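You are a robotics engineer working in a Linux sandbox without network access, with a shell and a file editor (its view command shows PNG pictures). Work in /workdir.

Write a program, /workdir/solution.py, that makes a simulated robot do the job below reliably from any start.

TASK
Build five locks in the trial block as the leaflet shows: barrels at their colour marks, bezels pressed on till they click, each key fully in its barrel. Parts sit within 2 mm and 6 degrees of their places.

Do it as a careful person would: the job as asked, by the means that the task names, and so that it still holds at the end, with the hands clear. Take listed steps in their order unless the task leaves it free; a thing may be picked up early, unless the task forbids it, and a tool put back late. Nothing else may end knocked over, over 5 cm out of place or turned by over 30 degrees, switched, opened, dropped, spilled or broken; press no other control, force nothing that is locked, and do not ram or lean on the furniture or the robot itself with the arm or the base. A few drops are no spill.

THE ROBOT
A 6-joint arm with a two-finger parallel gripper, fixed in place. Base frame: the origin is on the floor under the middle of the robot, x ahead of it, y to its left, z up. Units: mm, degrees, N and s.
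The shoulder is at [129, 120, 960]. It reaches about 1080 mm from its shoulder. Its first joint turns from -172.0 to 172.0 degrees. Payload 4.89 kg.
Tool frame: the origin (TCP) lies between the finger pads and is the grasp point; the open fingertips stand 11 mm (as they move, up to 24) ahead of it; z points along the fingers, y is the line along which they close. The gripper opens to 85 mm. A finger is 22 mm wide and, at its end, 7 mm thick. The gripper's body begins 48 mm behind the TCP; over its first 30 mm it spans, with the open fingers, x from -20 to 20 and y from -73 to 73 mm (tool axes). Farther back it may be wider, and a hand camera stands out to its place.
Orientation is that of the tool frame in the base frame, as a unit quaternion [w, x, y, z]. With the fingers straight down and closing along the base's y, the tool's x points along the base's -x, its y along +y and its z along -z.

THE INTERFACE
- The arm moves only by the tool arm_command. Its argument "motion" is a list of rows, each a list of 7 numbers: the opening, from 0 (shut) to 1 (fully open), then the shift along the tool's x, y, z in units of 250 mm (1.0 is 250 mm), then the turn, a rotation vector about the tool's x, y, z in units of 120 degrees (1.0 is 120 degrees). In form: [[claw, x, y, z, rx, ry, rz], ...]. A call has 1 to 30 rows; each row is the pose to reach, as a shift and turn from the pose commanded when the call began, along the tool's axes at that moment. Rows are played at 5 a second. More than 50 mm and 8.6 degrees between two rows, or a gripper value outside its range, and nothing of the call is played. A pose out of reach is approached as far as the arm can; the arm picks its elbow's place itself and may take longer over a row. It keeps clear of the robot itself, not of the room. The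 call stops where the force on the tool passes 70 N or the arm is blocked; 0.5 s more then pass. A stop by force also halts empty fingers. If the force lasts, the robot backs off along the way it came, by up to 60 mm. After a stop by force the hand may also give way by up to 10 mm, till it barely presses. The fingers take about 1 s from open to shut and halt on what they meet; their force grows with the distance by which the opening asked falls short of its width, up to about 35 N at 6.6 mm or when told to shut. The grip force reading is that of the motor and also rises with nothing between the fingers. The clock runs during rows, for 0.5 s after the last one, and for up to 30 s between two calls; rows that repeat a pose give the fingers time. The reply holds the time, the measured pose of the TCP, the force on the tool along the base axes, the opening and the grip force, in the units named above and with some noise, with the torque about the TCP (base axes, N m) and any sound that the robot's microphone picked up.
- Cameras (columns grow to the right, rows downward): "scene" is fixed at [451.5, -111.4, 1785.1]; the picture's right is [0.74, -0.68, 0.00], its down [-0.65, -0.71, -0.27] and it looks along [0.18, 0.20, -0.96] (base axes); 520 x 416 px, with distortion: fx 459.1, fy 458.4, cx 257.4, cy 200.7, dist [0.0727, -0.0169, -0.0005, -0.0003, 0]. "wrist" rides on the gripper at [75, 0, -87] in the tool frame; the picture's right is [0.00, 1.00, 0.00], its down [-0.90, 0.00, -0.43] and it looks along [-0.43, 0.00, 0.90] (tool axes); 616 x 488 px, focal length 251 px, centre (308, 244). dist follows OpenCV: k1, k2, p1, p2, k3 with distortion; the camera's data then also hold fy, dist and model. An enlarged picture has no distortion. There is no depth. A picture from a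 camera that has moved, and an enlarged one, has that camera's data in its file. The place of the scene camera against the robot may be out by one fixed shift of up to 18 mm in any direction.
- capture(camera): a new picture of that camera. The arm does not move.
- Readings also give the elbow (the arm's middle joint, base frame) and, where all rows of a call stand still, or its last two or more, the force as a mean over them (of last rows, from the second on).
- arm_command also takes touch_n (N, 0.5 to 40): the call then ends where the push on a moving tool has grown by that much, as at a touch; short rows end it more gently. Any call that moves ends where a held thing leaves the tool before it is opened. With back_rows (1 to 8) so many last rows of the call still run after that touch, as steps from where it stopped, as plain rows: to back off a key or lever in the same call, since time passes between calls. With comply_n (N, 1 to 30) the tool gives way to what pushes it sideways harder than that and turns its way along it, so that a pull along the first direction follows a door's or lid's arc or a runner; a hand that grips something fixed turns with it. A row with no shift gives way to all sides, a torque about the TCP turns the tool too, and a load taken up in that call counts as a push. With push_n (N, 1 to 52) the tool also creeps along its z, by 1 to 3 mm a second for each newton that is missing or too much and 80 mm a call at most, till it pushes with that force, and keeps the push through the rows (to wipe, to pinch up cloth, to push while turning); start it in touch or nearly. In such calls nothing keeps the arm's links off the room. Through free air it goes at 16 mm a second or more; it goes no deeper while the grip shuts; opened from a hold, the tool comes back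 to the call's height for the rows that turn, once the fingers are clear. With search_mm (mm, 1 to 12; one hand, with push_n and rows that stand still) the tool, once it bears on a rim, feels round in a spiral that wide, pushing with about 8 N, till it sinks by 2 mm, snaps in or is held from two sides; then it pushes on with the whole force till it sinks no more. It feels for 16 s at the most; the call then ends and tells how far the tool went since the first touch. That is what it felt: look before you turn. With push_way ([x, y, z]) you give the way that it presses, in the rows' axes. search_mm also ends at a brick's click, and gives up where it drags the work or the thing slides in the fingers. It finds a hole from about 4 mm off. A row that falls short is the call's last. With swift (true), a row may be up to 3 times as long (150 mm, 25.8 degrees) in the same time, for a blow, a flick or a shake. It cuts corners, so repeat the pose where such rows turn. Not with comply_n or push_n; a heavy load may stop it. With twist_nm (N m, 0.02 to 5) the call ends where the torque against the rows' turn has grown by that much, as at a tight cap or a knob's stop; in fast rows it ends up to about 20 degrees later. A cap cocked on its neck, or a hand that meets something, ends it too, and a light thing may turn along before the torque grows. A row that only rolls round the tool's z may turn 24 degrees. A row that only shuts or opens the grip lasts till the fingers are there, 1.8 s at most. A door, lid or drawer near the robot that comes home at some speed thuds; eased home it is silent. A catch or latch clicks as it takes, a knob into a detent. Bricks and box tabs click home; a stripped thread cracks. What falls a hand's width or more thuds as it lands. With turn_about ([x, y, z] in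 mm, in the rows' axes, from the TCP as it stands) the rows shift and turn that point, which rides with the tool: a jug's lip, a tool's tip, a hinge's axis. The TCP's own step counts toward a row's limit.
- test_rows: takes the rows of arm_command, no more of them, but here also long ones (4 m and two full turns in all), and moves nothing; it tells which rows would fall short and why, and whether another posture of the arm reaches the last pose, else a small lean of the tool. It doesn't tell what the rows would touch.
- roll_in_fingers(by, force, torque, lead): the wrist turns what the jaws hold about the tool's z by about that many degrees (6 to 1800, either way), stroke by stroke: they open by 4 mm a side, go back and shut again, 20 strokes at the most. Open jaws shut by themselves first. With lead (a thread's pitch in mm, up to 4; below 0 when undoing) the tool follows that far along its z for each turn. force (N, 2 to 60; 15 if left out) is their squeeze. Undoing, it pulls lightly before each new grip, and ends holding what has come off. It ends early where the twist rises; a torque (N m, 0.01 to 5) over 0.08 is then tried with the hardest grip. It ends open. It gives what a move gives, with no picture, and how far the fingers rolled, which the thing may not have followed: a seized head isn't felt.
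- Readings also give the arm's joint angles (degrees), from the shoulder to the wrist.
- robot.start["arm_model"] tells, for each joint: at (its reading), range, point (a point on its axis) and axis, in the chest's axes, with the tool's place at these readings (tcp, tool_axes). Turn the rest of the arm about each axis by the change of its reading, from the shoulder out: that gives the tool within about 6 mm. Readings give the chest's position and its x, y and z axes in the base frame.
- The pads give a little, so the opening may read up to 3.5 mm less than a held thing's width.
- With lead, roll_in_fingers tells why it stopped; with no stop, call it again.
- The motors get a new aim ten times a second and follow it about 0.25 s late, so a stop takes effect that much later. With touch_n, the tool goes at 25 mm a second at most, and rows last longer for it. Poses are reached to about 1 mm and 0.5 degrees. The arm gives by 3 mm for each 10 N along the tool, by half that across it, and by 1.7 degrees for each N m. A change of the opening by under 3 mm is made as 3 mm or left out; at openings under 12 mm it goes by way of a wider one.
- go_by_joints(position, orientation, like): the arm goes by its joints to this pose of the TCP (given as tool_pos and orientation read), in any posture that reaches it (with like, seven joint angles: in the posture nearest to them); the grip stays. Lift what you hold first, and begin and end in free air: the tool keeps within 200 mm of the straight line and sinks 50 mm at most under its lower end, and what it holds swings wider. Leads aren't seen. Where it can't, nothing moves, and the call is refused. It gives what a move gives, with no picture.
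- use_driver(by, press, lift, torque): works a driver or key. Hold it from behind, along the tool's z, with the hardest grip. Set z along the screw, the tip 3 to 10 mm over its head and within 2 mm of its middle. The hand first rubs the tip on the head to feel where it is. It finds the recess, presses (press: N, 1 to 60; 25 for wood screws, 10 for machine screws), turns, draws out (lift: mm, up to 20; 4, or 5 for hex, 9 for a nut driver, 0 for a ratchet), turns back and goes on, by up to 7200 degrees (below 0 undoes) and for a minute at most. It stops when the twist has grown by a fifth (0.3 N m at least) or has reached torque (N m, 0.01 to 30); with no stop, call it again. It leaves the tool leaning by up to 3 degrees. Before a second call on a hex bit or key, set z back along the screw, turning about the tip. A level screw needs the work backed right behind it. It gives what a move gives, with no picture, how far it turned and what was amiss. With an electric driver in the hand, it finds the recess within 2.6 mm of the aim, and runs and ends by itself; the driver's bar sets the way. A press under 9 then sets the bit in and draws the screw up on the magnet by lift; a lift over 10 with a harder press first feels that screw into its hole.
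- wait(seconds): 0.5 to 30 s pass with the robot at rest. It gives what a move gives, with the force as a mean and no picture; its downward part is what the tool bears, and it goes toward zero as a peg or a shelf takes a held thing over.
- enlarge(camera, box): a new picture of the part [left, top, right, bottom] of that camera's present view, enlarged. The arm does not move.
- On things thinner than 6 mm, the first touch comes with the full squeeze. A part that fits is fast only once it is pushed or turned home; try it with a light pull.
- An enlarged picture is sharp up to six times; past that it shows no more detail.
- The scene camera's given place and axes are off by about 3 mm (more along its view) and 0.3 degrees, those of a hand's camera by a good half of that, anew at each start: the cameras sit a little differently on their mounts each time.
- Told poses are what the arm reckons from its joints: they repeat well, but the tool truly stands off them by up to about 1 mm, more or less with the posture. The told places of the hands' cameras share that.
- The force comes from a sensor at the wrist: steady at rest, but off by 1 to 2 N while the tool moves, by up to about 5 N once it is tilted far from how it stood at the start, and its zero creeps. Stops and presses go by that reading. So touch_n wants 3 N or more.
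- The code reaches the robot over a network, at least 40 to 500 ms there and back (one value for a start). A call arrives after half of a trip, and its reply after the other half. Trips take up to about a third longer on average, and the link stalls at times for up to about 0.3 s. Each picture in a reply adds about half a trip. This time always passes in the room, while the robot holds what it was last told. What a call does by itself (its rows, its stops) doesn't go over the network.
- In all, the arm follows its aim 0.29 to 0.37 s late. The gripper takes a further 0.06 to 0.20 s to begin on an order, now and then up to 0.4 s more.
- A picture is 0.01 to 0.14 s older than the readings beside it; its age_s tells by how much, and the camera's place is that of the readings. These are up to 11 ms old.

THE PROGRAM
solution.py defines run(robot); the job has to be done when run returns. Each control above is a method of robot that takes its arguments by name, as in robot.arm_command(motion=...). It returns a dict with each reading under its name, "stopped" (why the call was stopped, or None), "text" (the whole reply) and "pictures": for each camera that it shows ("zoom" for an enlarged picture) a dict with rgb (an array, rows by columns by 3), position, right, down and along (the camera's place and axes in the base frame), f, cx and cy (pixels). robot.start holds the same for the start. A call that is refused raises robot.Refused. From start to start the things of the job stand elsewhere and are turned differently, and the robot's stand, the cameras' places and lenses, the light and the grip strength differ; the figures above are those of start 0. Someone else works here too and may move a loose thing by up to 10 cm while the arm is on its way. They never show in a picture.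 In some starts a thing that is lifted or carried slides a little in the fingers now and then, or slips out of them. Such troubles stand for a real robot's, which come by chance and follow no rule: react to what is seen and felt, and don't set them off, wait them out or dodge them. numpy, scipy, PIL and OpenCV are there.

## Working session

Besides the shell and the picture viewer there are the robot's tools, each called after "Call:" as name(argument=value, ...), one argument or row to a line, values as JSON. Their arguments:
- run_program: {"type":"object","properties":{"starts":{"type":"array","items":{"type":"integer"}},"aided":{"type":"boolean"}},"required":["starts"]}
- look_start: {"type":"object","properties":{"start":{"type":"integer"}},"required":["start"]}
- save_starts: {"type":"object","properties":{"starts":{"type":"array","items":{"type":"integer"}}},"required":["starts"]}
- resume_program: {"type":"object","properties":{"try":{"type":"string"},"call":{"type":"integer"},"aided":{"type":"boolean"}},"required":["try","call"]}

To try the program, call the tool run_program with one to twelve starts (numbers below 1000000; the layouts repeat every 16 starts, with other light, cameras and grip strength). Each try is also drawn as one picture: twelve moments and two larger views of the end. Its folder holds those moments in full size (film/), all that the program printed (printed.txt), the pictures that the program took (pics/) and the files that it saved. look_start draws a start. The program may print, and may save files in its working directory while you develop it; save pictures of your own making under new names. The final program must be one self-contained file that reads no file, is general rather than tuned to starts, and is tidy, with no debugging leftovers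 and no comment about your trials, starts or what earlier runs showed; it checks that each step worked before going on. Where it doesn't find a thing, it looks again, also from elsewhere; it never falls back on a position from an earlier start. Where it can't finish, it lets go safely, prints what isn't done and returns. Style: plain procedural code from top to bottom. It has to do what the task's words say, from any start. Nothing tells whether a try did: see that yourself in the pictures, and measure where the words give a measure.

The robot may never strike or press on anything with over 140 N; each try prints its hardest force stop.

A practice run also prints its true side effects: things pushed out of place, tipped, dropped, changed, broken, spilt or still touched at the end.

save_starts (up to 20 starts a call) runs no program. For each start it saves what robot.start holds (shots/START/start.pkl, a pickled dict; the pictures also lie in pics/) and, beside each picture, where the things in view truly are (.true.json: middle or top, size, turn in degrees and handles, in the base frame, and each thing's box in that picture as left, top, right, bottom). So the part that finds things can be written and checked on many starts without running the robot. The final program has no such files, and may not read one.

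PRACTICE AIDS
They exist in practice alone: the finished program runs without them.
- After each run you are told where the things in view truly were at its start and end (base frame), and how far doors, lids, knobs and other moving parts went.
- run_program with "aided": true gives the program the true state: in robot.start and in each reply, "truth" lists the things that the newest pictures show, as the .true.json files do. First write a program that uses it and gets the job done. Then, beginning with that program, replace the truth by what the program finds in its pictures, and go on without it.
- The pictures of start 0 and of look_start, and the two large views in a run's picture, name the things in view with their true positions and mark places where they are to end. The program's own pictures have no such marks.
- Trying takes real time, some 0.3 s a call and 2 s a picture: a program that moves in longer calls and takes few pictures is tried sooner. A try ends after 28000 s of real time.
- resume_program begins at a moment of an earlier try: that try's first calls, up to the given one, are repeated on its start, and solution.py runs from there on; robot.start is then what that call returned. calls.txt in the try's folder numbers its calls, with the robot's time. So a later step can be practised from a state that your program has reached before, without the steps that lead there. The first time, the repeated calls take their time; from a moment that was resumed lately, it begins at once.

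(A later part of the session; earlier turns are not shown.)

```bash
cd /workdir && cat src/c_motion.py src/g_handle.py
```

```text
# ---------------------------------------------------------------- moving and looking

def note(job, reply):
    w, x, y, z = reply["orientation"]
    job["tool"] = frame(Rotation.from_quat([x, y, z, w]).as_matrix(), reply["tool_pos"])
    job["reply"] = reply
    heard = " ".join(text for text in reply["text"].splitlines() if text.startswith("heard"))
    if job["sockets"] and ("snap" in heard or "click" in heard):
        tip = apply(job["tool"], fingertip(reply["opening"]) * Z)
        job["clicked"].add(int(np.argmin([np.linalg.norm(pose[:3, 3] - tip) for pose in job["sockets"]])))
    return reply


def between(a, b, share):
    return frame(turn(share * turn_of(b @ inverse(a)))[:3, :3] @ a[:3, :3],
                 a[:3, 3] + share * (b[:3, 3] - a[:3, 3]))


def straight(a, b, step=45.0, swing=8.0):
    """Poses for the rows that lead from a to b."""
    count = max(np.linalg.norm(b[:3, 3] - a[:3, 3]) / step,
                np.linalg.norm(turn_of(b @ inverse(a))) / swing, 1)
    count = int(np.ceil(count))
    return [between(a, b, (k + 1) / count) for k in range(count)]


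def rows_for(job, poses):
    steps = [inverse(job["aim"]) @ pose for pose in poses]
    return [[job["grip"] / FULL_OPENING, *map(float, s[:3, 3] / 250), *map(float, turn_of(s) / 120)]
            for s in steps]


def play(job, poses, **options):
    """Runs the tool through these poses and keeps track of the pose that is commanded."""
    while poses:
        poses = straight(job["aim"], poses[0], 48, 8.3)[:-1] + poses
        chunk, poses = poses[:30], poses[30:]
        reply = note(job, job["robot"].arm_command(motion=rows_for(job, chunk), **options))
        off = np.linalg.norm(job["tool"][:3, 3] - chunk[-1][:3, 3])
        free = np.linalg.norm(reply["ft_force"]) < 6
        share = 1 if reply["stopped"] or "push_n" in options or (free and off > 1.1) else 0.25 * free
        job["aim"] = between(chunk[-1], job["tool"], share)
        if reply["stopped"] and job["held"] and "touch_n" not in options:
            note(job, job["robot"].wait(seconds=0.7))
        if job["held"] and job["reply"]["opening"] < job["held"]["width"] - 5:
            held, job["held"] = job["held"], None
            raise Mishap(f"a {held['form']['name']} slipped out of the fingers", (job["tool"] @ held["pose"])[:3, 3])
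        if reply["stopped"]:
            break
    return reply


def move(job, target, step=45.0, **options):
    return play(job, straight(job["aim"], target, step), **options)


def set_grip(job, opening):
    job["grip"] = float(np.clip(opening, 0, FULL_OPENING))
    return play(job, [job["aim"]] * 2)["opening"]


def posture(job, tool):
    """For a pose of the tool: how far the arm is stretched, its last joint's angle, its wrist's joints."""
    wrist = apply(tool, (0, 0, -WRIST_TO_TCP))
    out = wrist - job["base"]
    bearing = heading(out) - np.degrees(np.arcsin(WRIST_ASIDE / max(np.hypot(*out[:2]), WRIST_ASIDE)))
    across = turn(bearing * Z)[:3, 1]
    link = unit(np.cross(tool[:3, 2], across))
    first = wrist - WRIST_LINK * link - WRIST_ASIDE * across
    roll = np.degrees(np.arctan2(link @ tool[:3, 1], -link @ tool[:3, 0]))
    return np.linalg.norm(first - job["base"]) / ARM_LENGTH, roll, np.array([wrist, wrist - WRIST_LINK * link, first])


def things(job, but=()):
    """All that is known to stand on the table, as (shape, pose)."""
    parts = [(p["form"], p["pose"]) for p in job["parts"] if not any(p is other for other in but)]
    return [job["leaflet"], *job["fixtures"], *((SOCKET, pose) for pose in job["sockets"]), *parts]


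def gap(job, points, obstacles, enough=10.0):
    """The least distance of some points from the table and the obstacles, up to `enough`."""
    least = min(enough, points[:, 2].min() - job["block"][2, 3])
    for form, pose in obstacles:
        near = points[np.abs(points - pose[:3, 3]).max(1) < 60 + enough] if form["name"] else points
        if len(near):
            least = min(least, distance(form, pose, near).min())
    return least


def arm_fits(job, tool, obstacles, slack=0.0):
    stretch, roll, joints = posture(job, tool)
    return (0.4 < stretch < 0.98 + 0.01 * slack and abs(roll) < 165 + 5 * slack
            and gap(job, joints, obstacles, 70) > 62 - 3 * slack)


def moving_points(job):
    """Points on the hand and on what it holds, in the tool frame."""
    held = job["held"]
    if held is None:
        return hand_points(job["grip"])
    return np.vstack([hand_points(held["width"]), apply(held["pose"], held["form"]["hull"])])


def raised(job, tool, height):
    """The tool straight above this pose, with nothing of it lower than `height` over the table."""
    return shift(max(job["block"][2, 3] + height - apply(tool, moving_points(job))[:, 2].min(), 0) * Z) @ tool


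def swept(job, a, b, step):
    """Poses for the rows from a to b, such that the last joint turns evenly, within its range."""
    swing = np.cross(a[:3, 2], b[:3, 2])
    swing = unit(swing) * angle(a[:3, 2], b[:3, 2])
    rolls = posture(job, a)[1], posture(job, b)[1]
    for count in itertools.count(1):
        poses = [a]
        for share in np.arange(1, count + 1) / count:
            pose = frame(turn(share * swing)[:3, :3] @ a[:3, :3], between(a, b, share)[:3, 3])
            poses.append(pose @ turn((np.interp(share, (0, 1), rolls) - posture(job, pose)[1]) * Z))
        if all(len(straight(p, q, step)) == 1 for p, q in zip(poses, poses[1:])):
            return poses[1:]


def travel(job, target):
    """Goes up, across what stands in between (round the leaflet, if need be) and down to the target."""
    obstacles, points, ahead = things(job), moving_points(job), job["block"][:3, 0]
    step = 25.0 if job["held"] else 45.0
    for detour, height in itertools.product((False, True), (46, 60, 80, 100, 125, 150)):
        ends = [raised(job, pose, height) for pose in (job["aim"], target)]
        fronts = [shift(-detour * max((p[:3, 3] - job["block"][:3, 3]) @ ahead + 60, 0) * ahead) @ p for p in ends]
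        path = (straight(ends[0], fronts[0], step) * detour + swept(job, *fronts, step)
                + straight(fronts[1], ends[1], step) * detour)
        checks = [between(a, b, share) for a, b in zip(ends[:1] + path, path) for share in (0.5, 1)]
        if all(gap(job, apply(pose, points), obstacles, 15) > 14 for pose in checks):
            break
    up, down = (straight(a, b, step) + [b] if np.linalg.norm(a - b) > 0.1 else [] for a, b in
                ((job["aim"], ends[0]), (ends[1], target)))
    reply = play(job, up + path + path[-1:] * bool(down) + down[:-1])
    if reply["stopped"] or np.linalg.norm(job["tool"][:3, 3] - target[:3, 3]) > 8:
        raise Mishap("the arm did not get where it was sent", job["tool"][:3, 3])


def viewpoint(job, point, away, least_lean=0, side=None):
    """A pose of the tool from which the camera sees the point, as steeply as the arm and the room allow.

    The hand leans to the given side, else toward the robot.
    """
    sides = (-job["block"][:3, 0], job["base"] - point) if side is None else (side,)
    upright, obstacles = hand_down((0, 0, 0)) @ shift(-CAMERA_AT - away * SIGHT), things(job)
    for lean, way in itertools.product(range(least_lean, 60, 5), sides):
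        tool = shift(point) @ turn(lean * unit(np.cross(Z, way))) @ upright
        if (arm_fits(job, tool, obstacles)
                and gap(job, apply(tool, hand_points(job["grip"])), obstacles, 30) > 25):
            return tool
    return None


def wrist_view(job, picture):
    """A wrist picture, placed by the tool's reading and the camera's measured mount."""
    view = view_of(picture)
    view["tool"] = frame(view["axes"].T @ CAMERA_AXES, job["tool"][:3, 3])
    view["at"] = apply(view["tool"], job["camera_at"])
    view["hiders"] = [(fingers(job["reply"]["opening"]), view["tool"])]
    return view


def look(job, point, width):
    """An enlarged wrist picture round a point, about `width` mm across."""
    whole = job["robot"].start["pictures"]["wrist"]
    size = np.array(whole["rgb"].shape[1::-1])
    camera = dict(at=apply(job["tool"], job["camera_at"]), axes=CAMERA_AXES @ job["tool"][:3, :3].T,
                  f=whole["f"], centre=size / 2)
    half = size / 2 * np.clip(width / mm_per_pixel(camera, point) / size[0], 1 / 6, 0.9)
    middle = np.clip(project(camera, point), half, size - half)
    reply = job["robot"].enlarge(camera="wrist", box=[float(v) for v in (*middle - half, *middle + half)])
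    return wrist_view(job, reply["pictures"]["zoom"])


def views_from(job, point, away, width, leans=(0,), side=None):
    """Pictures of a point, taken with the hand at several leans."""
    job["grip"], views = max(job["grip"], 50.0), []
    for lean in leans:
        tool = viewpoint(job, point, away, lean, side)
        if tool is not None:
            travel(job, tool)
            views.append(look(job, point, width))
    return views


def measure_camera_mount(job):
    """Finds where the wrist camera truly sits, from the fingers in its picture."""
    form = fingers(set_grip(job, 40))
    view = look(job, apply(job["tool"], (11, 0, 0)), 75)
    view["hiders"] = []
    offsets = lattice(span(6, 0.4), span(6, 0.4), span(9, 0.5))
    best = offsets[match([view], form, view["tool"], offsets, grain=0.4).argmax()]
    seen = fit([view], form, shift(best) @ view["tool"], (0.6, 0.4, 0.3, 0.2), SHIFT_ONLY)
    if match([view], form, seen)[0] < 0.4:
        raise Trouble("the fingers are not seen in the wrist camera")
    job["camera_at"] = job["camera_at"] - apply(inverse(view["tool"]), seen[:3, 3])



# ---------------------------------------------------------------- planning a grasp

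PAD_OFFSETS = (0, -5, 5, -7, 7, -8.5, 8.5)      # how far from the pads' middle a part may be gripped
LAY_SHORT = 4.5                                 # how far over the table a lying part may be let go


def seat(job, form, place):
    """The pose of a part that is home."""
    return job["sockets"][place] @ shift(form["seat"] * Z) @ turn(90 * Z)


def is_upright(pose):
    return pose[2, 2] > 0.995


def awkwardness(tools):
    """Grows with the tool's lean and with its turn away from the robot."""
    lean = np.degrees(np.arccos(np.clip(-tools[..., 2, 2], -1, 1))) / 20
    return lean + lean ** 2 + (np.degrees(np.arctan2(tools[..., 0, 1], tools[..., 1, 1])) / 90) ** 2


def near_things(job, point, but=()):
    return [thing for thing in things(job, but) if distance(*thing, point) < 65]


def fingers_fit(job, tool, width, spare, obstacles, slack=0.0):
    """Whether the fingers are clear of the obstacles, both shut on a part and open by `spare` more."""
    points = np.vstack([hand_points(width), hand_points(width + spare)])
    return gap(job, apply(tool, points[points[:, 2] >= -35]), obstacles, 1) > 0.9 - 0.4 * slack


def body_fits(job, tool, obstacles, slack=0.0):
    """Whether the gripper's body and the arm can come down to this pose."""
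    points = hand_points(40)
    return (arm_fits(job, tool, obstacles, slack) and arm_fits(job, shift(70 * Z) @ tool, [], slack)
            and gap(job, apply(tool, points[points[:, 2] < -35]), obstacles, 8) > 6 - 2 * slack)


def release_heights(job, tool, width, most, obstacles, slack=0.0):
    """How far short of its goal a part may be let go for the fingers to stay clear, the least first."""
    return (short for short in (0, 1.5, 3, 4.5, 6, 9, 12, 15, 18)
            if short <= most and fingers_fit(job, shift(short * Z) @ tool, width, 7, obstacles, slack))


def closing_turns(part, how):
    """Turns of the part's frame that bring its y onto a line along which to close, with their costs."""
    form, pose = part["form"], part["pose"]
    if how["lengthwise"]:
        return [(3, turn(90 * X)), (3, turn(-90 * X))]
    if form is KEY or abs(pose[2, 2]) > 0.995:
        corners = [(4, turn((spin + 22.5) * Z)) for spin in form["flats"] if form is HOUSING]
        return [(0, turn(spin * Z)) for spin in form["flats"]] + corners
    return [(0, turn((heading(pose[2, :3]) + spin + back) * Z)) for spin in span(24, 12) for back in (0, 180)]


def grasps(job, part, grips):
    """The ways to come at a part from above, the handiest first, as (cost, grip, the hand at its hold)."""
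    options = []
    for rank, how in enumerate(grips):
        for (cost, closing), tilt in itertools.product(closing_turns(part, how), how["tilts"]):
            hand = shift(-how["hold"] * Z) @ closing @ turn((180 + tilt) * Y)
            tool = part["pose"] @ hand
            if tool[2, 2] < -0.55 and abs(tool[2, 1]) < 0.45:
                misses = sum(np.linalg.norm(miss[:3, 3] - tool[:3, 3]) < 30 and angle(miss[:3, 1], tool[:3, 1]) < 20
                             and angle(miss[:3, 2], tool[:3, 2]) < 12 for miss in job["missed"])
                options.append((cost + awkwardness(tool) + 10 * abs(tool[2, 1]) + 3 * rank + 4 * misses, how, hand))
    return sorted(options, key=lambda option: option[0])


def grippable(job, part):
    """Whether there is room to grip a part at all."""
    everything, here = things(job, [part]), near_things(job, part["pose"][:3, 3], [part])
    for _, how, hand in grasps(job, part, part["form"]["grips"]):
        for sink, side in itertools.product(how["sinks"], PAD_OFFSETS):
            tool = part["pose"] @ hand @ shift((side, 0, sink - fingertip(how["width"])))
            if fingers_fit(job, tool, how["width"], 5, here) and body_fits(job, tool, everything):
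                return True
    return False


def plan(job, part, goals, grips, early=0.0):
    """The best way to take a part to one of the goals, or None. It may be let go `early` mm short."""
    everything, goals, best = things(job, [part]), np.array(goals), dict(cost=np.inf)
    here, there = (near_things(job, pose[:3, 3], [part]) for pose in (part["pose"], goals[0]))
    for cost, how, hand in grasps(job, part, grips):
        width, ends = how["width"], goals @ hand
        costs = cost + 1.3 * awkwardness(ends) + 10 * np.abs(ends[:, 2, 1])
        costs[(ends[:, 2, 2] > -0.3) | (np.abs(ends[:, 2, 1]) > 0.1)] = np.inf
        reach = hand @ shift(-fingertip(width) * Z)
        if costs.min() >= best["cost"] or not body_fits(job, part["pose"] @ reach, everything):
            continue
        k = next((k for k in np.argsort(costs) if costs[k] < best["cost"]
                  and body_fits(job, shift(early / 2 * Z) @ goals[k] @ reach, everything)), None)
        for sink, side in itertools.product(how["sinks"], () if k is None else PAD_OFFSETS):
            shallowness = 1 - min(sink, 11 - abs(side)) / how["sinks"][0]
            total, grasp = costs[k] + 4 * shallowness + abs(side) / 8, reach @ shift((side, 0, sink))
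            tool = part["pose"] @ grasp
            if total > best["cost"] or not fingers_fit(job, tool, width, 5, here):
                continue
            short = next(release_heights(job, goals[k] @ grasp, width, early, there), np.inf)
            spare = next(spare for spare in (15, 11, 8, 5) if fingers_fit(job, tool, width, spare, here))
< truncated lines 305-324 >
...ard a yaw."""
    spins = (0, 180, 30, 150, 210, 330) if form is KEY else range(0, 360, 6)
    poses = [turn(yaw * Z) @ turn(tilt * Y) @ turn((90 + spin) * Z) @ shift(form["length"] / 2 * Z) for spin in spins]
    return [shift(spot - apply(pose, form["hull"])[:, 2].min() * Z) @ pose for pose in poses]


def seats(job, form, place):
    """The poses to which a part may be lowered in its place."""
    return [shift(form["proud"] * Z) @ seat(job, form, place) @ turn(spin * Z)
            for spin in range(0, 360, 6 if form is BEZEL else 180)]


def way_home(job, part, place):
    """The best way to take a part straight to its place, or None."""
    form = part["form"]
    if form is HOUSING and part["pose"][2, 2] < 0.8:
        return None     # held aslant by its thin flange, it would jam in the socket
    return plan(job, part, seats(job, form, place), form["grips"][:1], form["guided"] - 1.6)


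def way_upright(job, part, spots):
    """The best way to stand a part on one of these spots, or None."""
    form = part["form"]
    ways = (plan(job, part, laid(form, spot, 0), form["grips"][:2]) for spot in spots if form is not KEY)
    return next(filter(None, ways), None)


def way_lying(job, part, spots, place):
    """A way to lay a part on one of these spots, if possible so that it can be taken on from there."""
    form, any_way = part["form"], None
    for yaw, spot in itertools.product((90, -90, 45, -45, 135, -135, 180), spots):
        goals = laid(form, spot, 88, yaw)
        there = dict(part, pose=goals[0])
        onward = way_home(job, there, place) or way_upright(job, there, spots)
        way = (onward or not any_way) and plan(job, part, goals, form["grips"], LAY_SHORT)
        if way and onward:
            return way
        any_way = any_way or way or None
    return any_way


def ways_clear(job, point):
    """Shifts that would bring what lies at a point onto open ground, the best first, with their costs."""
    obstacles, room = things(job), point + 2 * Z + lattice(span(21, 3), span(21, 3), [0])
    ways = []
    for length, yaw in itertools.product((18, 28, 38), range(0, 360, 30)):
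        way = length * (job["block"] @ turn(yaw * Z))[:3, 0]
        crowding = np.any([distance(*thing, room + way) < 0 for thing in obstacles], axis=0).sum()
        too_far = np.linalg.norm((point + way - job["base"])[:2]) - 930
        near_brink = -220 - apply(inverse(job["block"]), point + way)[0]
        ways.append((crowding / 2 + length / 8 + way[0] / 16 + max(too_far, near_brink, 0) / 4, way))
    return sorted(ways, key=lambda way: way[0])


def plan_drag(job, point, behind):
    """The first and last pose of the shut fingers for a drag that begins `behind` mm short of a point, or None."""
    obstacles, near, options = things(job), near_things(job, point), []
    for (cost, way), (on, aside, up, lean, yaw) in itertools.product(
            ways_clear(job, point)[:8], lattice((0, 4, 8), span(9, 3), (0, 2, 4, 7, 11), (0, 15, 30), (-90, -45, 0, 45))):
        tip = point + (on - behind) * unit(way) + aside * np.cross(Z, unit(way)) + up * Z
        options.append((cost + (on + abs(aside)) / 3 + up / 2 + lean / 10 + abs(yaw) / 90, tip, lean, yaw, way))
    for _, tip, lean, yaw, way in sorted(options, key=lambda option: option[0]):
        first = frame(job["block"][:3, :3], tip) @ turn(-lean * Y) @ hand_down(fingertip(0) * Z, yaw)
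        path = [shift(share * (way + behind * unit(way))) @ first for share in np.linspace(0, 1, 9)]
        if (all(fingers_fit(job, tool, 0, 0, near) for tool in path)
                and all(body_fits(job, tool, obstacles) for tool in path)):
            return path[0], path[-1]
    return None


# ---------------------------------------------------------------- taking and putting

def descend(job, target, force=4):
    """Goes down slowly to the target; tells whether a touch ended it early."""
    return bool(move(job, target, 2.5, touch_n=force)["stopped"])


def push(job, force, rows=5, **options):
    """Presses straight down with this force."""
    play(job, [job["aim"]] * rows, push_n=force, push_way=[float(v) for v in -job["aim"][2, :3]], **options)


def close_on(job, tool, width):
    """Goes down round a part and shuts the fingers on it."""
    spare, above = job["grip"] - width, job["aim"]
    if move(job, shift(16 * Z) @ tool, touch_n=6)["stopped"] or descend(job, tool):
        if job["tool"][2, 3] > tool[2, 3] + 3:
            job["missed"].append(tool)
            move(job, above)
            raise Mishap("the fingers met something on their way down", tool[:3, 3])
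        move(job, shift(1.1 * Z) @ job["tool"])
    opening = set_grip(job, 0)
    if not -4.5 < opening - width < 3.5:
        job["missed"].append(tool)
        set_grip(job, max(opening, width) + spare)
        move(job, above)
        raise Mishap("the fingers did not close on the part", tool[:3, 3])


def pick(job, part, way, views):
    """Grips a part, after a last look at it."""
    form, middle = part["form"], middle_of(part["form"], part["pose"])
    job["grip"] = way["width"] + way["spare"]
    travel(job, shift(45 * Z) @ part["pose"] @ way["grasp"])
    view = look(job, middle, 75)
    seen = refined(job, views + [view], form, part["pose"], (1, 1, 0.15, 0.3, 0.3, 5), [part])
    shown = match([view], form, seen["pose"], lattice(*[span(1, 0.25)] * 3), others=things(job, [part])[1:])
    if shown.max() < 0.22:
        forget(job, part)
        raise Mishap(f"a {form['name']} is no longer where it was", middle)
    hold = apply(way["grasp"], (0, 0, fingertip(way["width"])))
    tool = shift(apply(seen["pose"], hold) - apply(part["pose"], hold)) @ part["pose"] @ way["grasp"]
    close_on(job, tool, way["width"])
    landed = apply(inverse(job["tool"]), tool[:3, 3]) * (1, 0, 1)
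    job["held"] = dict(part, pose=shift(landed) @ inverse(way["grasp"]), width=way["width"], stood=is_upright(part["pose"]))
    forget(job, part)


def likeliest_hold(view, form, pose, pads):
    """The pose of a held part that matches best, if it may have slid between the pads and swung about them."""
    slides, guesses = lattice(span(10, 0.5), [0], span(10, 0.5)), []
    for tilt in span(30, 3):
        swung = pads @ turn(tilt * Y) @ inverse(pads) @ pose
        scores = match([view], form, swung, slides @ pads[:3, :3].T, grain=0.4, most=250)
        scores -= 0.01 * np.linalg.norm(slides, axis=1) + 0.003 * abs(tilt)
        guesses.append((scores.max(), shift(pads[:3, :3] @ slides[scores.argmax()]) @ swung))
    return max(guesses, key=lambda guess: guess[0])[1]


def measure_hold(job, view):
    """Finds how the held part sits in the fingers; tells whether it has moved there."""
    held, pads = job["held"], view["tool"] @ shift((fingertip(job["held"]["width"]) - 4) * Z)
    form, expected = held["form"], view["tool"] @ held["pose"]

    def fitted(pose, *leeway):
        both = np.kron(np.eye(2), pads[:3, :3])
        own_axis = np.r_[0, 0, 0, pose[:3, 2]] * (form is not KEY) * 10
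        stiffness = both @ np.diag(1 / np.square(leeway)) @ both.T + np.outer(own_axis, own_axis)
        pose = fit([view], form, pose, (1.2, 0.9, 0.7, 0.5, 0.35, 0.25), stiffness)
        return match([view], form, pose)[0], pose

    guess = likeliest_hold(view, form, expected, pads)
    top_shows = angle(guess[:3, 2], view["at"] - guess[:3, 3]) < 68
    if form in (HOUSING, BARREL) and top_shows and not held["stood"]:
        spins = heading(pads[:3, 1] @ guess[:3, :3]) - 90 - form["flats"]
        rolled = best_spin([view], form, guess, [spin for spin in wrapped(spins) if abs(spin) < 95])
        guess = likeliest_hold(view, form, expected @ inverse(guess) @ rolled, pads)
    score, pose = fitted(expected, 0.3, 0.4, 0.6, 0.7, 1.2, 1.5)
    moved_score, moved_pose = fitted(guess, 1.5, 0.4, 1.5, 1, 4, 2)
    moved = moved_score > max(score + 0.08, 0.3)
    if moved or score > 0.2:
        held["pose"] = inverse(view["tool"]) @ (moved_pose if moved else pose)
    return moved


def handiest(job, goals, early):
    """The goal to which the hand best brings what it holds, and how far short of it it must let go."""
    held, obstacles = job["held"], things(job)
    tools = np.array(goals) @ inverse(held["pose"])
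    for k in np.argsort(awkwardness(tools) + 10 * np.abs(tools[:, 2, 1])):
        if tools[k][2, 2] < -0.25 and abs(tools[k][2, 1]) < 0.3:
            near = near_things(job, goals[k][:3, 3])
            for short in release_heights(job, tools[k], held["width"], early, near, slack=1):
                if body_fits(job, shift(short * Z) @ tools[k], obstacles, slack=1):
                    return goals[k], short
    raise Mishap(f"a {held['form']['name']} sits too askew in the fingers")


def aim(job, goals, early, under=None):
    """Brings the held part over one of the goals and looks at it.

    Gives the goal, corrected by what is under it, and how far short of it the part must be let go.
    """
    held, form = job["held"], job["held"]["form"]
    for _ in range(4):
        goal, short = handiest(job, goals, early)
        hover = shift((form["travel"] + 20) * Z) @ goal
        travel(job, hover @ inverse(held["pose"]))
        view = look(job, middle_of(form, hover) - 8 * Z, 95)
        if not measure_hold(job, view):
            break
    else:
        raise Mishap(f"a {form['name']} does not stay put in the fingers")
    if under is not None:
        others = [(form, view["tool"] @ held["pose"]), *(t for t in things(job)[1:] if t[1] is not under[1])]
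        seen = fit([view], *under, (1.2, 0.8, 0.5, 0.35, 0.25), (0.3, 0.3, 0.1, 0.01, 0.01, 3), others)
        if match([view], under[0], seen, others=others)[0] > 0.3:
            goal = shift((seen[:3, 3] - under[1][:3, 3]) * (1, 1, 0)) @ goal
    return goal, short


PECKS = ([(0, 0), (-1, 0), (1, 0)], [(0, 0), (0, 1), (0, -1), (-2, 0), (2, 0)],
         [(0, 0), (-1, 1), (1, -1), (1, 1), (-1, -1), (-3, 0), (3, 0)])


def insert(job, place, under):
    """Lowers the held part into its place; where it meets the rim, it lifts and tries a little aside."""
    form = job["held"]["form"]
    clear, low_enough = shift((form["travel"] + 4.5) * Z), form["guided"]
    for pecks in PECKS:
        goal, short = aim(job, seats(job, form, place), form["guided"] - 1.6, under)
        tool = goal @ inverse(job["held"]["pose"])
        for aside in pecks:
            there = shift(np.array(aside) @ [np.cross(Z, tool[:3, 1]), tool[:3, 1]]) @ tool
            move(job, clear @ there, touch_n=6)
            descend(job, shift((short or -0.8) * Z) @ there)
            height = job["tool"][2, 3] - tool[2, 3]
            if form is BEZEL:   # it sinks so little that only the rim's own height tells
                low_enough = max(low_enough, min(height, 5) - 1.7)
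            elif (short + 1.5 < height or form is KEY) and height < form["travel"] - 1.8:
                push(job, 15 if form is KEY else 7, rows=10)
                push(job, 1, rows=3)
            if job["tool"][2, 3] - tool[2, 3] < low_enough:
                return
            move(job, clear @ there)
    raise Mishap(f"a {form['name']} does not go in")


def let_go(job):
    width, job["held"] = job["held"]["width"], None
    set_grip(job, width + 7)
    move(job, shift(40 * Z) @ job["aim"], 20)


def set_down(job, goals):
    """Puts the held part down gently at one of the goals."""
    held, form = job["held"], job["held"]["form"]
    goal, _ = aim(job, goals, LAY_SHORT)
    tool = goal @ inverse(held["pose"])
    move(job, shift((form["travel"] + 6) * Z) @ tool, touch_n=6)
    descend(job, shift(-5 * Z) @ tool)
    let_go(job)
    job["parts"].append(dict(form=form, pose=goal, colour=held["colour"], score=0.4, place=None))


def empty_hand(job):
    """Stands the held part on a free spot, or else lays it there, or else puts it down just as it is held."""
    form, spots = job["held"]["form"], list(free_spots(job))
    for tilt in (88,) if form is KEY else (0, 88):
        try:
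            yaws = range(0, 360, 30) if tilt else [0]
            return set_down(job, [goal for spot in spots for yaw in yaws for goal in laid(form, spot, tilt, yaw)])
        except Mishap:
            if job["held"] is None:
                raise
    held = job["held"]
    travel(job, raised(job, hand_down(spots[0]), 20))
    descend(job, shift(-25 * Z) @ job["aim"])
    point = (job["tool"] @ held["pose"])[:3, 3]
    let_go(job)
    raise Mishap(f"a {form['name']} had to be put down askew", point)


def press(job, part, place):
    """Presses a part home with the shut fingers, till it clicks."""
    top = part["pose"][:3, 3]
    outward = unit((top - job["base"]) * (1, 1, 0))
    tools = [shift(top) @ turn(lean * np.cross(outward, Z)) @ hand_down(fingertip(0) * Z) for lean in range(0, 30, 3)]
    tool = next((tool for tool in tools if arm_fits(job, tool, things(job))), tools[0])
    job["grip"] = 0.0
    travel(job, shift(22 * Z) @ tool)
    set_grip(job, 0)
    descend(job, shift(-2 * Z) @ tool)
    for force in (28, 42):
        if force == 28 or place not in job["clicked"]:
            push(job, force, rows=7)
    push(job, 1, rows=3)
    move(job, shift(30 * Z) @ tool, 15)
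    job["grip"] = 50.0


def drag_clear(job, point, sweep):
    """Moves what lies at a point toward open ground with the shut fingertips.

    They sweep it along from behind, or are set lightly on it and draw it; every third time it is the other way.
    """
    job["drags"] += 1
    starts = (24, 0) if sweep != (job["drags"] % 3 == 0) else (0, 24)
    first, last = next(filter(None, (plan_drag(job, point, behind) for behind in starts)), (None, None))
    if first is None:
        raise Mishap("a part lies where the fingers cannot get to")
    job["grip"] = 0.0
    travel(job, shift(62 * Z) @ first)
    set_grip(job, 0)
    if descend(job, first):
        move(job, shift(-1.5 * Z) @ job["tool"])
    move(job, shift((last - first)[:3, 3]) @ job["aim"], 4, touch_n=10)
    move(job, shift(50 * Z) @ job["aim"], 20)
    look_around(job, point)


def straighten(job, part, place):
    """Turns a housing or barrel in its place, without lifting it, till it lies along the block."""
    form, how = part["form"], part["form"]["grips"][0]
    error = wrapped(heading(part["pose"][:3, 0]) - heading(job["block"][:3, 1]), 180)
    back = shift(part["pose"][:3, 3]) @ turn(-error * Z) @ shift(-part["pose"][:3, 3])
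    depth = shift((how["hold"] + how["sinks"][0] - fingertip(how["width"])) * -Z)
    tools = [part["pose"] @ turn(spin * Z) @ depth @ turn(180 * Y) for spin in form["flats"]]
    tool = min(tools, key=lambda tool: awkwardness(tool) + awkwardness(back @ tool))
    job["grip"] = how["width"] + 4.5
    travel(job, shift(25 * Z) @ tool)
    close_on(job, tool, how["width"])
    play(job, straight(job["aim"], back @ job["aim"]) + [back @ job["aim"]])
    set_grip(job, how["width"] + 6)
    move(job, shift(30 * Z) @ job["aim"], 20)
```

```bash
cd /workdir && cat src/h_job.py; cat dev/log.py; cat dev/sum.sh
```

```text
# ---------------------------------------------------------------- the job

def colour_for(job, form, place):
    return job["colours"][place] if form in (BARREL, KEY) else "grey"


def home(job, form, place):
    """The part of this form that is home in a place, or None."""
    return next((part for part in job["parts"] if part["form"] is form and part["place"] == place), None)


def off_axis(job, part, place):
    return np.linalg.norm((middle_of(part["form"], part["pose"]) - job["sockets"][place][:3, 3])[:2])


def right_side_up(job, views, part):
    """Tells a bezel's or housing's top from its underside, which shows much the same edges."""
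    form = part["form"]
    if form not in (HOUSING, BEZEL):
        return part
    other = refined(job, views, form, part["pose"] @ shift(-form["length"] * Z) @ turn(180 * X), (2, 2, 1, 1, 1, 10))
    return max((part, other), key=lambda option: option["score"] - 0.05 * option["pose"][2, 2])


def inspect(job, part):
    """Looks at a loose part from close by and corrects what is known of it; gives the views."""
    form, colour, pose = part["form"], part["colour"], part["pose"]
    point, upright = middle_of(form, pose), is_upright(pose)
    views = views_from(job, point, 200, 120, (25, 0))
    forget(job, part)
    if not views:
        raise Mishap(f"a {form['name']} lies where the camera cannot get to")
    leeway = (2, 2, 0.3, 0.3, 0.3, 10) if upright else (2, 2, 1, 5, 5, 10)
    seen = best_of([refined(job, views, form, pose, leeway),
                    located(job, views, form, [pose], lattice(span(9, 0.6), span(9, 0.6), [0]), leeway)])
    if not upright or seen["score"] < (0.4 if form is KEY else 0.55) or seen["colour"] != colour:
        seen = best_of([refined(job, views, form, seen["pose"], (2, 2, 1, 3, 3, 10)),
                        explain(job, views, point, [form], odd=True)])
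    if seen["score"] < 0.55:
        seen = best_of([seen, wiggled(job, views, seen)])
        other = explain(job, views, point, [f for f in PARTS if f is not form], odd=True)
        seen = other if other and other["score"] > max(0.5, seen["score"] + 0.12) else seen
    if seen["score"] < 0.3 or not seen["colour"]:
        job["ghosts"].append(point)
        raise Mishap(f"no {form['name']} is found where one was seen", point)
    part.update(right_side_up(job, views, seen))
    job["parts"].append(part)
    if seen["form"] is not form or seen["colour"] != colour:
        raise Mishap(f"what seemed a {colour} {form['name']} is a {seen['colour']} {seen['form']['name']}")
    if form is BARREL and abs(seen["pose"][2, 2]) < 0.7:    # its slot shows only from the cap's side
        views += views_from(job, point, 200, 120, (35,), side=seen["pose"][:3, 2])
        part["pose"] = refined(job, views, form, seen["pose"], (1, 1, 1, 3, 3, 10), [part])["pose"]
    return views


def see_seat(job, form, place):
    """The part of this form that sits in or on a place, by pictures, or None."""
    goal, leeway = seat(job, form, place), (0.8, 0.8, 2, 0.7, 0.7, 10)
    views = views_from(job, goal[:3, 3], 175, 90, (28, 0))
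    if not views:
        return None
    heights = np.arange(-0.8, form["travel"] + 4, 0.4)
    part = best_of([refined(job, views, form, goal, leeway),
                    located(job, views, form, [goal], lattice(span(1, 0.5), span(1, 0.5), heights), leeway)])
    if part["score"] < (0.3 if form is KEY else 0.55):
        foot = shift(-form["length"] * Z)
        leaning = [goal @ foot @ turn(tilt * turn(way * Z)[:3, 0]) @ inverse(foot)
                   for tilt in (7, 15, 24) for way in range(0, 360, 30)]
        offsets = lattice(span(4, 0.8), span(4, 0.8), heights[::2])
        job["ground"] = ground_map(job)
        askew = best_of([located(job, views, form, leaning, offsets, (2, 2, 2, 4, 4, 10)),
                         explain(job, views, goal[:3, 3], [form], odd=True)])
        part = askew if askew["score"] > max(0.38, part["score"] + 0.08) else part
    if part["score"] < (0.28 if form is KEY else 0.38):
        return None
    return right_side_up(job, views, part)


def finish(job, form, place, part):
    """Presses a part that was seen in its place home or turns it straight, as needed, and books it."""
    goal, colour, snaps = seat(job, form, place), colour_for(job, form, place), form in (BEZEL, KEY)
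    for attempt in range(5):
        clicked = snaps and place in job["clicked"]
        if clicked and (part is None or part["score"] < 0.45):
            part = dict(form=form, pose=goal, colour=colour, score=0.45, place=None)
        if part is None:
            raise Mishap(f"no {form['name']} is seen in its place", goal[:3, 3])
        error = inverse(goal) @ part["pose"]
        if np.hypot(*error[:2, 3]) > 2 or not is_upright(error) or part["colour"] != colour:
            break
        if snaps and attempt < 2 and (not clicked or error[2, 3] > 1.6):
            press(job, part, place)
        elif not clicked and error[2, 3] > (0.8 if snaps else 1.6):
            break
        else:
            part["pose"] = goal @ shift(error[:3, 3] * (1, 1, 0)) @ turn(heading(error[:3, 0]) * Z)
            if form is BEZEL or attempt == 4 or abs(wrapped(heading(error[:3, 0]), 180)) < 3 + attempt / 2:
                part["place"] = place
                job["clicked"].discard(place)
                break
            straighten(job, part, place)
        part = see_seat(job, form, place)
    job["parts"].append(part)


def lay_aside(job, part, place, views):
    """Sets a part down on a free spot, upright if the hand can turn it so; tells whether it could."""
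    spots = list(free_spots(job))
    way = (way_upright(job, part, spots) or way_lying(job, part, spots, place)) if grippable(job, part) else None
    if way:
        pick(job, part, way, views)
        set_down(job, way["goals"])
    return way is not None


def make_room(job, part, place, views):
    """Lays aside a part that cannot go straight to its place, or else a close neighbour, or else drags it."""
    def apart(other):
        return np.linalg.norm(middle_of(other["form"], other["pose"]) - middle_of(part["form"], part["pose"]))

    if not lay_aside(job, part, place, views):
        loose = [other for other in job["parts"] if other is not part and other["place"] is None]
        other = min((other for other in loose if other["form"] is not KEY), key=apart, default=None)
        if other is None or apart(other) > 40 or not lay_aside(job, other, place, inspect(job, other)):
            forget(job, part)
            drag_clear(job, apply(part["pose"], -min(part["form"]["length"] / 2, 12) * Z), sweep=False)


def choose(job, form, place):
    """The loose part that is best taken for a place, or None."""
    def effort(part):
        away = off_axis(job, part, place)
        return (10 * (away > 20) + away / 300 + 3 * (part["pose"][2, 2] < 0.98) - 2 * part["score"]
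                + 4 * part.get("tries", 0))

    return min((part for part in job["parts"] if part["form"] is form and part["place"] is None
                and part["colour"] == colour_for(job, form, place)), key=effort, default=None)


def find_lost(job, form, place, point=None):
    """Looks for a part that is lost: in its place, else round a point, else on the whole table."""
    near = point is None or np.linalg.norm((point - job["sockets"][place][:3, 3])[:2]) < 40
    part = see_seat(job, form, place) if near and is_lacking(job, form, colour_for(job, form, place)) else None
    if part and not any(overlap(part, other) for other in job["parts"] if other["place"] is None):
        finish(job, form, place, part)
    elif point is not None:
        look_around(job, point)
    elif job["riddle"] is not None:
        riddle, job["riddle"] = job["riddle"], None
        drag_clear(job, riddle, sweep=True)
        job["riddle"] = None
    else:
        survey(job)


def install(job, form, place):
    """One attempt to bring a part home."""
    part = choose(job, form, place)
    if part is None:
        return find_lost(job, form, place) if job["vain"] < 3 else None
    for other in job["parts"]:
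        if other["place"] is None and other is not part and off_axis(job, other, place) < 24:
            return make_room(job, other, place, inspect(job, other))
    part["tries"] = part.get("tries", 0) + 1
    views = inspect(job, part)
    way = way_home(job, part, place)
    if way is None:
        return make_room(job, part, place, views)
    under = home(job, BARREL if form is KEY else HOUSING, place)
    pick(job, part, way, views)
    insert(job, place, (under["form"], under["pose"]) if under else (SOCKET, job["sockets"][place]))
    let_go(job)
    finish(job, form, place, see_seat(job, form, place))


def build(job):
    """Works through the steps in their order, with several attempts at each."""
    attempts = {(k, place): 0 for k in range(len(PARTS)) for place in range(5)}
    points = []
    while True:
        steps = [(k, count // 4, place) for (k, place), count in attempts.items() if count < 24
                 and not home(job, PARTS[k], place) and (k == 0 or home(job, PARTS[k - 1], place))]
        if not steps:
            return
        k, _, place = min(steps)
        attempts[k, place] += 1
        try:
            if job["held"]:
                empty_hand(job)
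            while points:
                find_lost(job, PARTS[k], place, points.pop())
            if not home(job, PARTS[k], place):
                install(job, PARTS[k], place)
        except (Mishap, job["robot"].Refused) as mishap:
            print("Trying again:", mishap.args[0])
            points, job["vain"] = points + list(mishap.args[1:]), 0


def withdraw(job):
    """Leaves the hand empty, open and clear of everything."""
    if job["held"]:
        empty_hand(job)
    move(job, shift(max(job["base"][2] - job["aim"][2, 3], 0) * Z) @ job["aim"])
    set_grip(job, FULL_OPENING)


def run(robot):
    job = begin(robot)
    for steps in ((find_block, measure_camera_mount, measure_block, survey, build), (withdraw,)):
        try:
            for step in steps:
                step(job)
        except (Trouble, Mishap, robot.Refused) as trouble:
            print("Stopped:", trouble.args[0])
    missing = [f"{form['name']} {place + 1}" for form in PARTS for place in range(5) if not home(job, form, place)]
    print("Not done: " + ", ".join(missing) if missing else "All five locks are built.")


import pickle,time,sys,traceback
T0=time.time(); LIMIT=4200; LOG=[]; JOB={}; SURVEYS=[]; STATES=[]
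np.set_printoptions(precision=1,suppress=True,linewidth=170)
import builtins
TRACE=open('trace.txt','w')
def print(*a,**k):
    builtins.print(*a,**k,file=TRACE,flush=True)
    if str(a[0]).startswith(('Trying','Stopped','Not done','All five','real')): builtins.print(*a,**k)
def T(): return '%4.0f'%JOB['job']['reply']['time_s']
def caller(n=2): return sys._getframe(n).f_code.co_name
def log(tag,form,pose,views,before,score,*a):
    d=inverse(before)@pose
    print(f"{T()} #{len(LOG):<3} {tag} {form['name']}",pose[:3,3].round(1),'d',(pose-before)[:3,3],'turn',turn_of(d).round(1),'tilt %.1f yaw %.1f score %.2f'%(angle(pose[:3,2],Z),wrapped(heading(pose[:3,0]),180),score),*a)
    LOG.append((tag,form['name'],pose,[dict(v,fields={},rgb=cv2.imencode('.jpg',v['rgb'],[1,96])[1]) for v in views],before,score))
def wrap(name):
    def deco(g):
        f=globals()[name]; globals()[name]=lambda *a,**k:g(f,*a,**k)
    return deco
@wrap('begin')
def _(f,robot): JOB['job']=f(robot); return JOB['job']
@wrap('refined')
def _(f,job,views,form,pose,*a,**k):
    r=f(job,views,form,pose,*a,**k); c=caller(3)
    if c in('pick',): log(c,form,r['pose'],views,pose,r['score'],r['colour'],*(['h %.1f'%(r['pose'][2,3]-job['sockets'][0][2,3]-form['seat'])] if 0 else []))
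    return r
@wrap('views_from')
def _(f,job,point,*a,**k):
    JOB['views']=f(job,point,*a,**k)
    if caller(3)=='inspect': LOG.append(('views','key',shift(point),[dict(v,fields={},rgb=cv2.imencode('.jpg',v['rgb'],[1,96])[1]) for v in JOB['views']],shift(point),0))
    return JOB['views']
@wrap('see_seat')
def _(f,job,form,place):
    r=f(job,form,place); g=seat(job,form,place)
    if r: log('see_seat',form,r['pose'],JOB['views'],g,r['score'],r['colour'])
    else: log('see_seat NONE',form,g,JOB['views'],g,0)
    return r
@wrap('explain')
def _(f,job,views,point,forms,odd,*a,**k):
    r=f(job,views,point,forms,odd,*a,**k); c=caller(3)
    if r and c not in('search','inspect','see_seat'): log('explain',r['form'],r['pose'],views,r['pose'],r['score'],r['colour'])
    elif odd and c=='search': print('      peak',point.round(),r and (r['form']['name'],r['colour'],round(float(r['score']),2),round(angle(r['pose'][:3,2],Z))))
    return r
@wrap('measure_hold')
def _(f,job,view,*a):
    b=job['held']['pose']; r=f(job,view,*a); log('held',job['held']['form'],view['tool']@job['held']['pose'],[view],view['tool']@b,match([view],job['held']['form'],view['tool']@job['held']['pose'])[0],'open',job['reply']['opening'],'SLID' if r else ''); return r
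@wrap('aim')
def _(f,job,goal,*a):
    r=f(job,goal,*a); t=JOB['ref']=r[0]@inverse(job['held']['pose']); print('      target',min(((r[0]-g)[:3,3] for g in goal),key=np.linalg.norm),'short',r[1],'tilt %.0f yaw %.0f'%(angle(t[:3,2],-Z),wrapped(heading(t[:3,1])-90))); return r
@wrap('plan')
def _(f,job,part,*a,**k):
    t=time.time(); r=f(job,part,*a,**k)
    if r:
        p,g=part['pose']@r['grasp'],r['goal']@r['grasp']
        print('      plan %.1fs cost %.1f spare %d w %.0f pick tilt %.0f yaw %.0f put tilt %.0f yaw %.0f'%(time.time()-t,r['cost'],r['spare'],r['width'],angle(p[:3,2],-Z),wrapped(heading(p[:3,1])-90),angle(g[:3,2],-Z),wrapped(heading(g[:3,1])-90)),inverse(r['grasp'])[:3,3])
    else: print('      plan %.1fs NONE'%(time.time()-t))
    return r
@wrap('descend')
def _(f,job,target,*a):
    r=f(job,target,*a); c=caller(3); ref=JOB['ref'] if c in('insert','set_down') else target
    if r or c!='close_on': print('      down',c,(job['tool']-ref)[:3,3],job['reply']['ft_force'],'TOUCH' if r else '')
    if c=='press': JOB['ref']=shift(2*Z)@target
    return r
@wrap('push')
def _(f,job,force,*a,**k):
    n=len(job['clicked']); f(job,force,*a,**k); r=job['reply']
    if force>1.5 or len(job['clicked'])>n: print('      push',force,'SEARCH' if 'search_mm' in k else '',(job['tool']-JOB['ref'])[:3,3],r['ft_force'],'click' if len(job['clicked'])>n else '',(r['stopped'] or '')[:70])
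@wrap('note')
def _(f,job,reply):
    if time.time()-T0>LIMIT: raise SystemError('watchdog')
    r=f(job,reply); s=reply.get('stopped'); h=[l for l in reply['text'].splitlines() if l.startswith('heard') and 'snap' not in l]
    if (s and 'as was asked' not in s and 'sank' not in s) or h: print(T(),'  STOP',s,h,reply['tool_pos'],reply['opening'],reply['ft_force'])
    return r
@wrap('update_parts')
def _(f,job,views):
    t=time.time(); old=list(job['parts']); state=pickle.dumps({k:v for k,v in job.items() if k not in('robot','reply')}); f(job,views)
    SURVEYS.append((state,[dict(v,fields={},rgb=cv2.imencode('.jpg',v['rgb'],[1,97])[1]) for v in views]))
    d=lambda p:f"{p['form']['name'][:3]}{(p['colour'] or '-')[0]}{p['score']:.2f}"+(f"/{angle(p['pose'][:3,2],Z):.0f}" if p['pose'][2,2]<.99 else '')+(str(middle_of(p['form'],p['pose']).round()) if old else '')
    print(T(),'SURVEY %d views %.0fs'%(len(views),time.time()-t),'gone',*[d(p) for p in old if not any(p is q for q in job['parts'])],'new',*[d(p) for p in job['parts'] if not any(p is q for q in old)],'lacking',[x['name'] for x in lacking(job)])
@wrap('set_grip')
def _(f,job,o):
    r=f(job,o)
    if caller(3)=='close_on' and o==0: print('      shut',r)
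    return r
@wrap('inspect')
def _(f,job,part):
    STATES.append((len(LOG),pickle.dumps(({k:v for k,v in job.items() if k not in('robot','reply')},part))))
    b=part['pose']; v=f(job,part); log('INSPECTED',part['form'],part['pose'],v,b,part['score'],part['colour']); return v
@wrap('plan_drag')
def _(f,job,point,behind):
    r=f(job,point,behind); B=inverse(job['block']); JOB['ref']=r[0] if r else None
    print(T(),'DRAG',apply(B,point), r and ('tip',apply(B@r[0],fingertip(0)*Z),'tilt %.0f yaw %.0f'%(angle(r[0][:3,2],-Z),wrapped(heading(r[0][:3,1])-90)),'way',(r[1]-r[0])[:3,3])); return r
@wrap('install')
def _(f,job,form,place): print(T(),'==',form['name'],place); return f(job,form,place)
@wrap('straighten')
def _(f,job,part,place): print('      STRAIGHTEN'); return f(job,part,place)
@wrap('run')
def _(f,robot):
    try: f(robot)
    finally:
        pickle.dump(STATES,open('states.pkl','wb')); pickle.dump(LOG,open('log.pkl','wb')); pickle.dump(SURVEYS,open('surveys.pkl','wb'))
        job=JOB['job']; print('block',job['block'][:3,3],round(heading(job['block'][:3,0]),1)); print('real %.0f s'%(time.time()-T0))
#!/bin/sh
# short digest of runs
for d in "$@"; do echo "## $d"; grep -v peak $d/trace.txt | grep "Trying\|SURVEY\|DRAG\|STOP\|SLID\|STRAI\|INJECT\|Stopped\|Not done" | sed 's/new bar.*lacking/new .. lacking/; s/new bez.*lacking/new .. lacking/; s/new hou.*lacking/new .. lacking/' | cut -c1-170; done
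```

```bash
cd /workdir && for s in 80 83 74; do echo "#### $s"; grep -n -B8 -m2 "met something" runs/028_start$s/trace.txt | cut -c1-190; done; sed -n '/^def plan(/,/^def laid/p' src/g_handle.py
```

```text
#### 80
108- 526 #49  pick barrel [567.9 185.5 747.7] d [-0.1  0.1  0.1] turn [-0.1  0.3  0. ] tilt 83.3 yaw -84.7 score 0.34 white
109-      shut 14.4
110- 538 #50  held barrel [ 815.5 -171.9  836.1] d [-0.   0.1 -0.5] turn [ 1.2  1.3 -0. ] tilt 1.8 yaw 90.0 score 0.53 open 14.4 
111-      target [-0.1  0.4  0. ] short 9 tilt 36 yaw 82
112-      down insert [0.3 0.2 9.1] [-0.3, 0.4, 0.5] 
113- 552 #51  see_seat barrel [ 815.1 -171.9  787. ] d [ 0.2  0.4 -0.3] turn [-0.1  0.1  5.6] tilt 0.1 yaw -84.5 score 0.81 white
114-      STRAIGHTEN
115-      down close_on [ 0.  -0.3  3.1] [-0.6, 0.0, 0.5] TOUCH
116:Trying again: the fingers met something on their way down
117- 563 #52  see_seat barrel [ 815.  -172.   787.4] d [0.1 0.3 0. ] turn [-0.1  0.2  5.7] tilt 0.2 yaw -84.3 score 0.83 white
118-      STRAIGHTEN
119-      down close_on [-0.   0.   3.3] [-0.3, -0.3, 0.3] TOUCH
120:Trying again: the fingers met something on their way down
#### 83
70-      shut 14.3
71- 330 #38  held barrel [ 815.6 -159.6  838.1] d [0.3 0.2 0.7] turn [-0.1 -0.5  0. ] tilt 0.4 yaw -89.7 score 0.76 open 14.3 
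72-      target [0.7 0.2 0. ] short 4.5 tilt 0 yaw 11
73-      down insert [-0.4 -0.1 25. ] [-0.4, -0.4, -0.5] TOUCH
74-      push 7  [-0.2 -0.1  4.1] [-6.7, 0.0, 10.6]  
75- 344 #39  see_seat barrel [ 815.1 -160.   787.7] d [-0.1  0.1  0.1] turn [ 0.3  0.  -5.9] tilt 0.3 yaw 84.0 score 0.87 green
76-      STRAIGHTEN
77-      down close_on [ 0.2 -0.2  3.4] [-0.2, -0.3, 0.3] TOUCH
78:Trying again: the fingers met something on their way down
79- 355 #40  see_seat barrel [ 815.4 -160.   787.7] d [0.2 0.1 0.1] turn [ 0.1  0.  -5.8] tilt 0.1 yaw 84.1 score 0.77 green
80-      STRAIGHTEN
81-      down close_on [-0.   0.2  3.5] [-0.4, -0.2, 0.8] TOUCH
82:Trying again: the fingers met something on their way down
#### 74
109- 436 #57  pick barrel [676.1  63.3 773.4] d [ 0.2 -0.   0.1] turn [ 0.  -0.  -0.9] tilt 0.1 yaw 53.1 score 0.90 red
110-      shut 14.4
111- 446 #58  held barrel [914.1 102.8 836.1] d [0.3 0.1 0.6] turn [-0.  -0.6  0. ] tilt 0.4 yaw 89.9 score 0.75 open 14.4 
112-      target [ 0.4 -0.   0. ] short 4.5 tilt 1 yaw 11
113-      down insert [-0.4  0.7  5.1] [-0.2, -0.6, 0.3] 
114- 456 #59  see_seat barrel [914.1 102.6 786.7] d [ 0.1  0.4 -0.1] turn [ 0.2 -0.1 -3.9] tilt 0.2 yaw 86.1 score 0.87 red
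115-      STRAIGHTEN
116-      down close_on [ 0.2 -0.5  3.4] [-0.4, -0.9, 1.2] TOUCH
117:Trying again: the fingers met something on their way down
118- 466 #60  see_seat barrel [914.1 102.4 787.3] d [0.1 0.2 0.4] turn [ 0.3  0.  -4.1] tilt 0.3 yaw 85.9 score 0.88 red
119-      STRAIGHTEN
120-      down close_on [-0.1  0.1  3.3] [-0.4, -0.6, 1.0] TOUCH
121:Trying again: the fingers met something on their way down
def plan(job, part, goals, grips, early=0.0):
    """The best way to take a part to one of the goals, or None. It may be let go `early` mm short."""
    everything, goals, best = things(job, [part]), np.array(goals), dict(cost=np.inf)
    here, there = (near_things(job, pose[:3, 3], [part]) for pose in (part["pose"], goals[0]))
    for cost, how, hand in grasps(job, part, grips):
        width, ends = how["width"], goals @ hand
        costs = cost + 1.3 * awkwardness(ends) + 10 * np.abs(ends[:, 2, 1])
        costs[(ends[:, 2, 2] > -0.3) | (np.abs(ends[:, 2, 1]) > 0.1)] = np.inf
        reach = hand @ shift(-fingertip(width) * Z)
        if costs.min() >= best["cost"] or not body_fits(job, part["pose"] @ reach, everything):
            continue
        k = next((k for k in np.argsort(costs) if costs[k] < best["cost"]
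                  and body_fits(job, shift(early / 2 * Z) @ goals[k] @ reach, everything)), None)
        for sink, side in itertools.product(how["sinks"], () if k is None else PAD_OFFSETS):
            shallowness = 1 - min(sink, 11 - abs(side)) / how["sinks"][0]
            total, grasp = costs[k] + 4 * shallowness + abs(side) / 8, reach @ shift((side, 0, sink))
            tool = part["pose"] @ grasp
            if total > best["cost"] or not fingers_fit(job, tool, width, 5, here):
                continue
            short = next(release_heights(job, goals[k] @ grasp, width, early, there), np.inf)
            spare = next(spare for spare in (15, 11, 8, 5) if fingers_fit(job, tool, width, spare, here))
            total += (15 - spare) / 3 + short / 6
            if (total < best["cost"] and body_fits(job, tool, everything, slack=0.5)
                    and body_fits(job, shift(max(short, early / 2) * Z) @ goals[k] @ grasp, everything, slack=0.5)):
                best = dict(cost=total, grasp=grasp, width=width, spare=max(spare - 3, 5), goal=goals[k], goals=goals)
    return best if "grasp" in best else None


def free_spots(job):
    """Places on the table with the most room round them."""
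    spots = apply(job["block"], lattice(np.arange(-200, 60, 20), span(400, 20), [0]))
    clear = np.min([distance(form, pose, spots + 4 * Z) for form, pose in things(job)], axis=0)
    merit = np.minimum(clear, 80) - 0.1 * np.abs(np.linalg.norm((spots - job["base"])[:, :2], axis=1) - 680)
    for _ in range(3):
        best = spots[merit.argmax()]
        merit[np.linalg.norm(spots - best, axis=1) < 100] = -np.inf
        yield best


def laid(form, spot, tilt, yaw=0):
```

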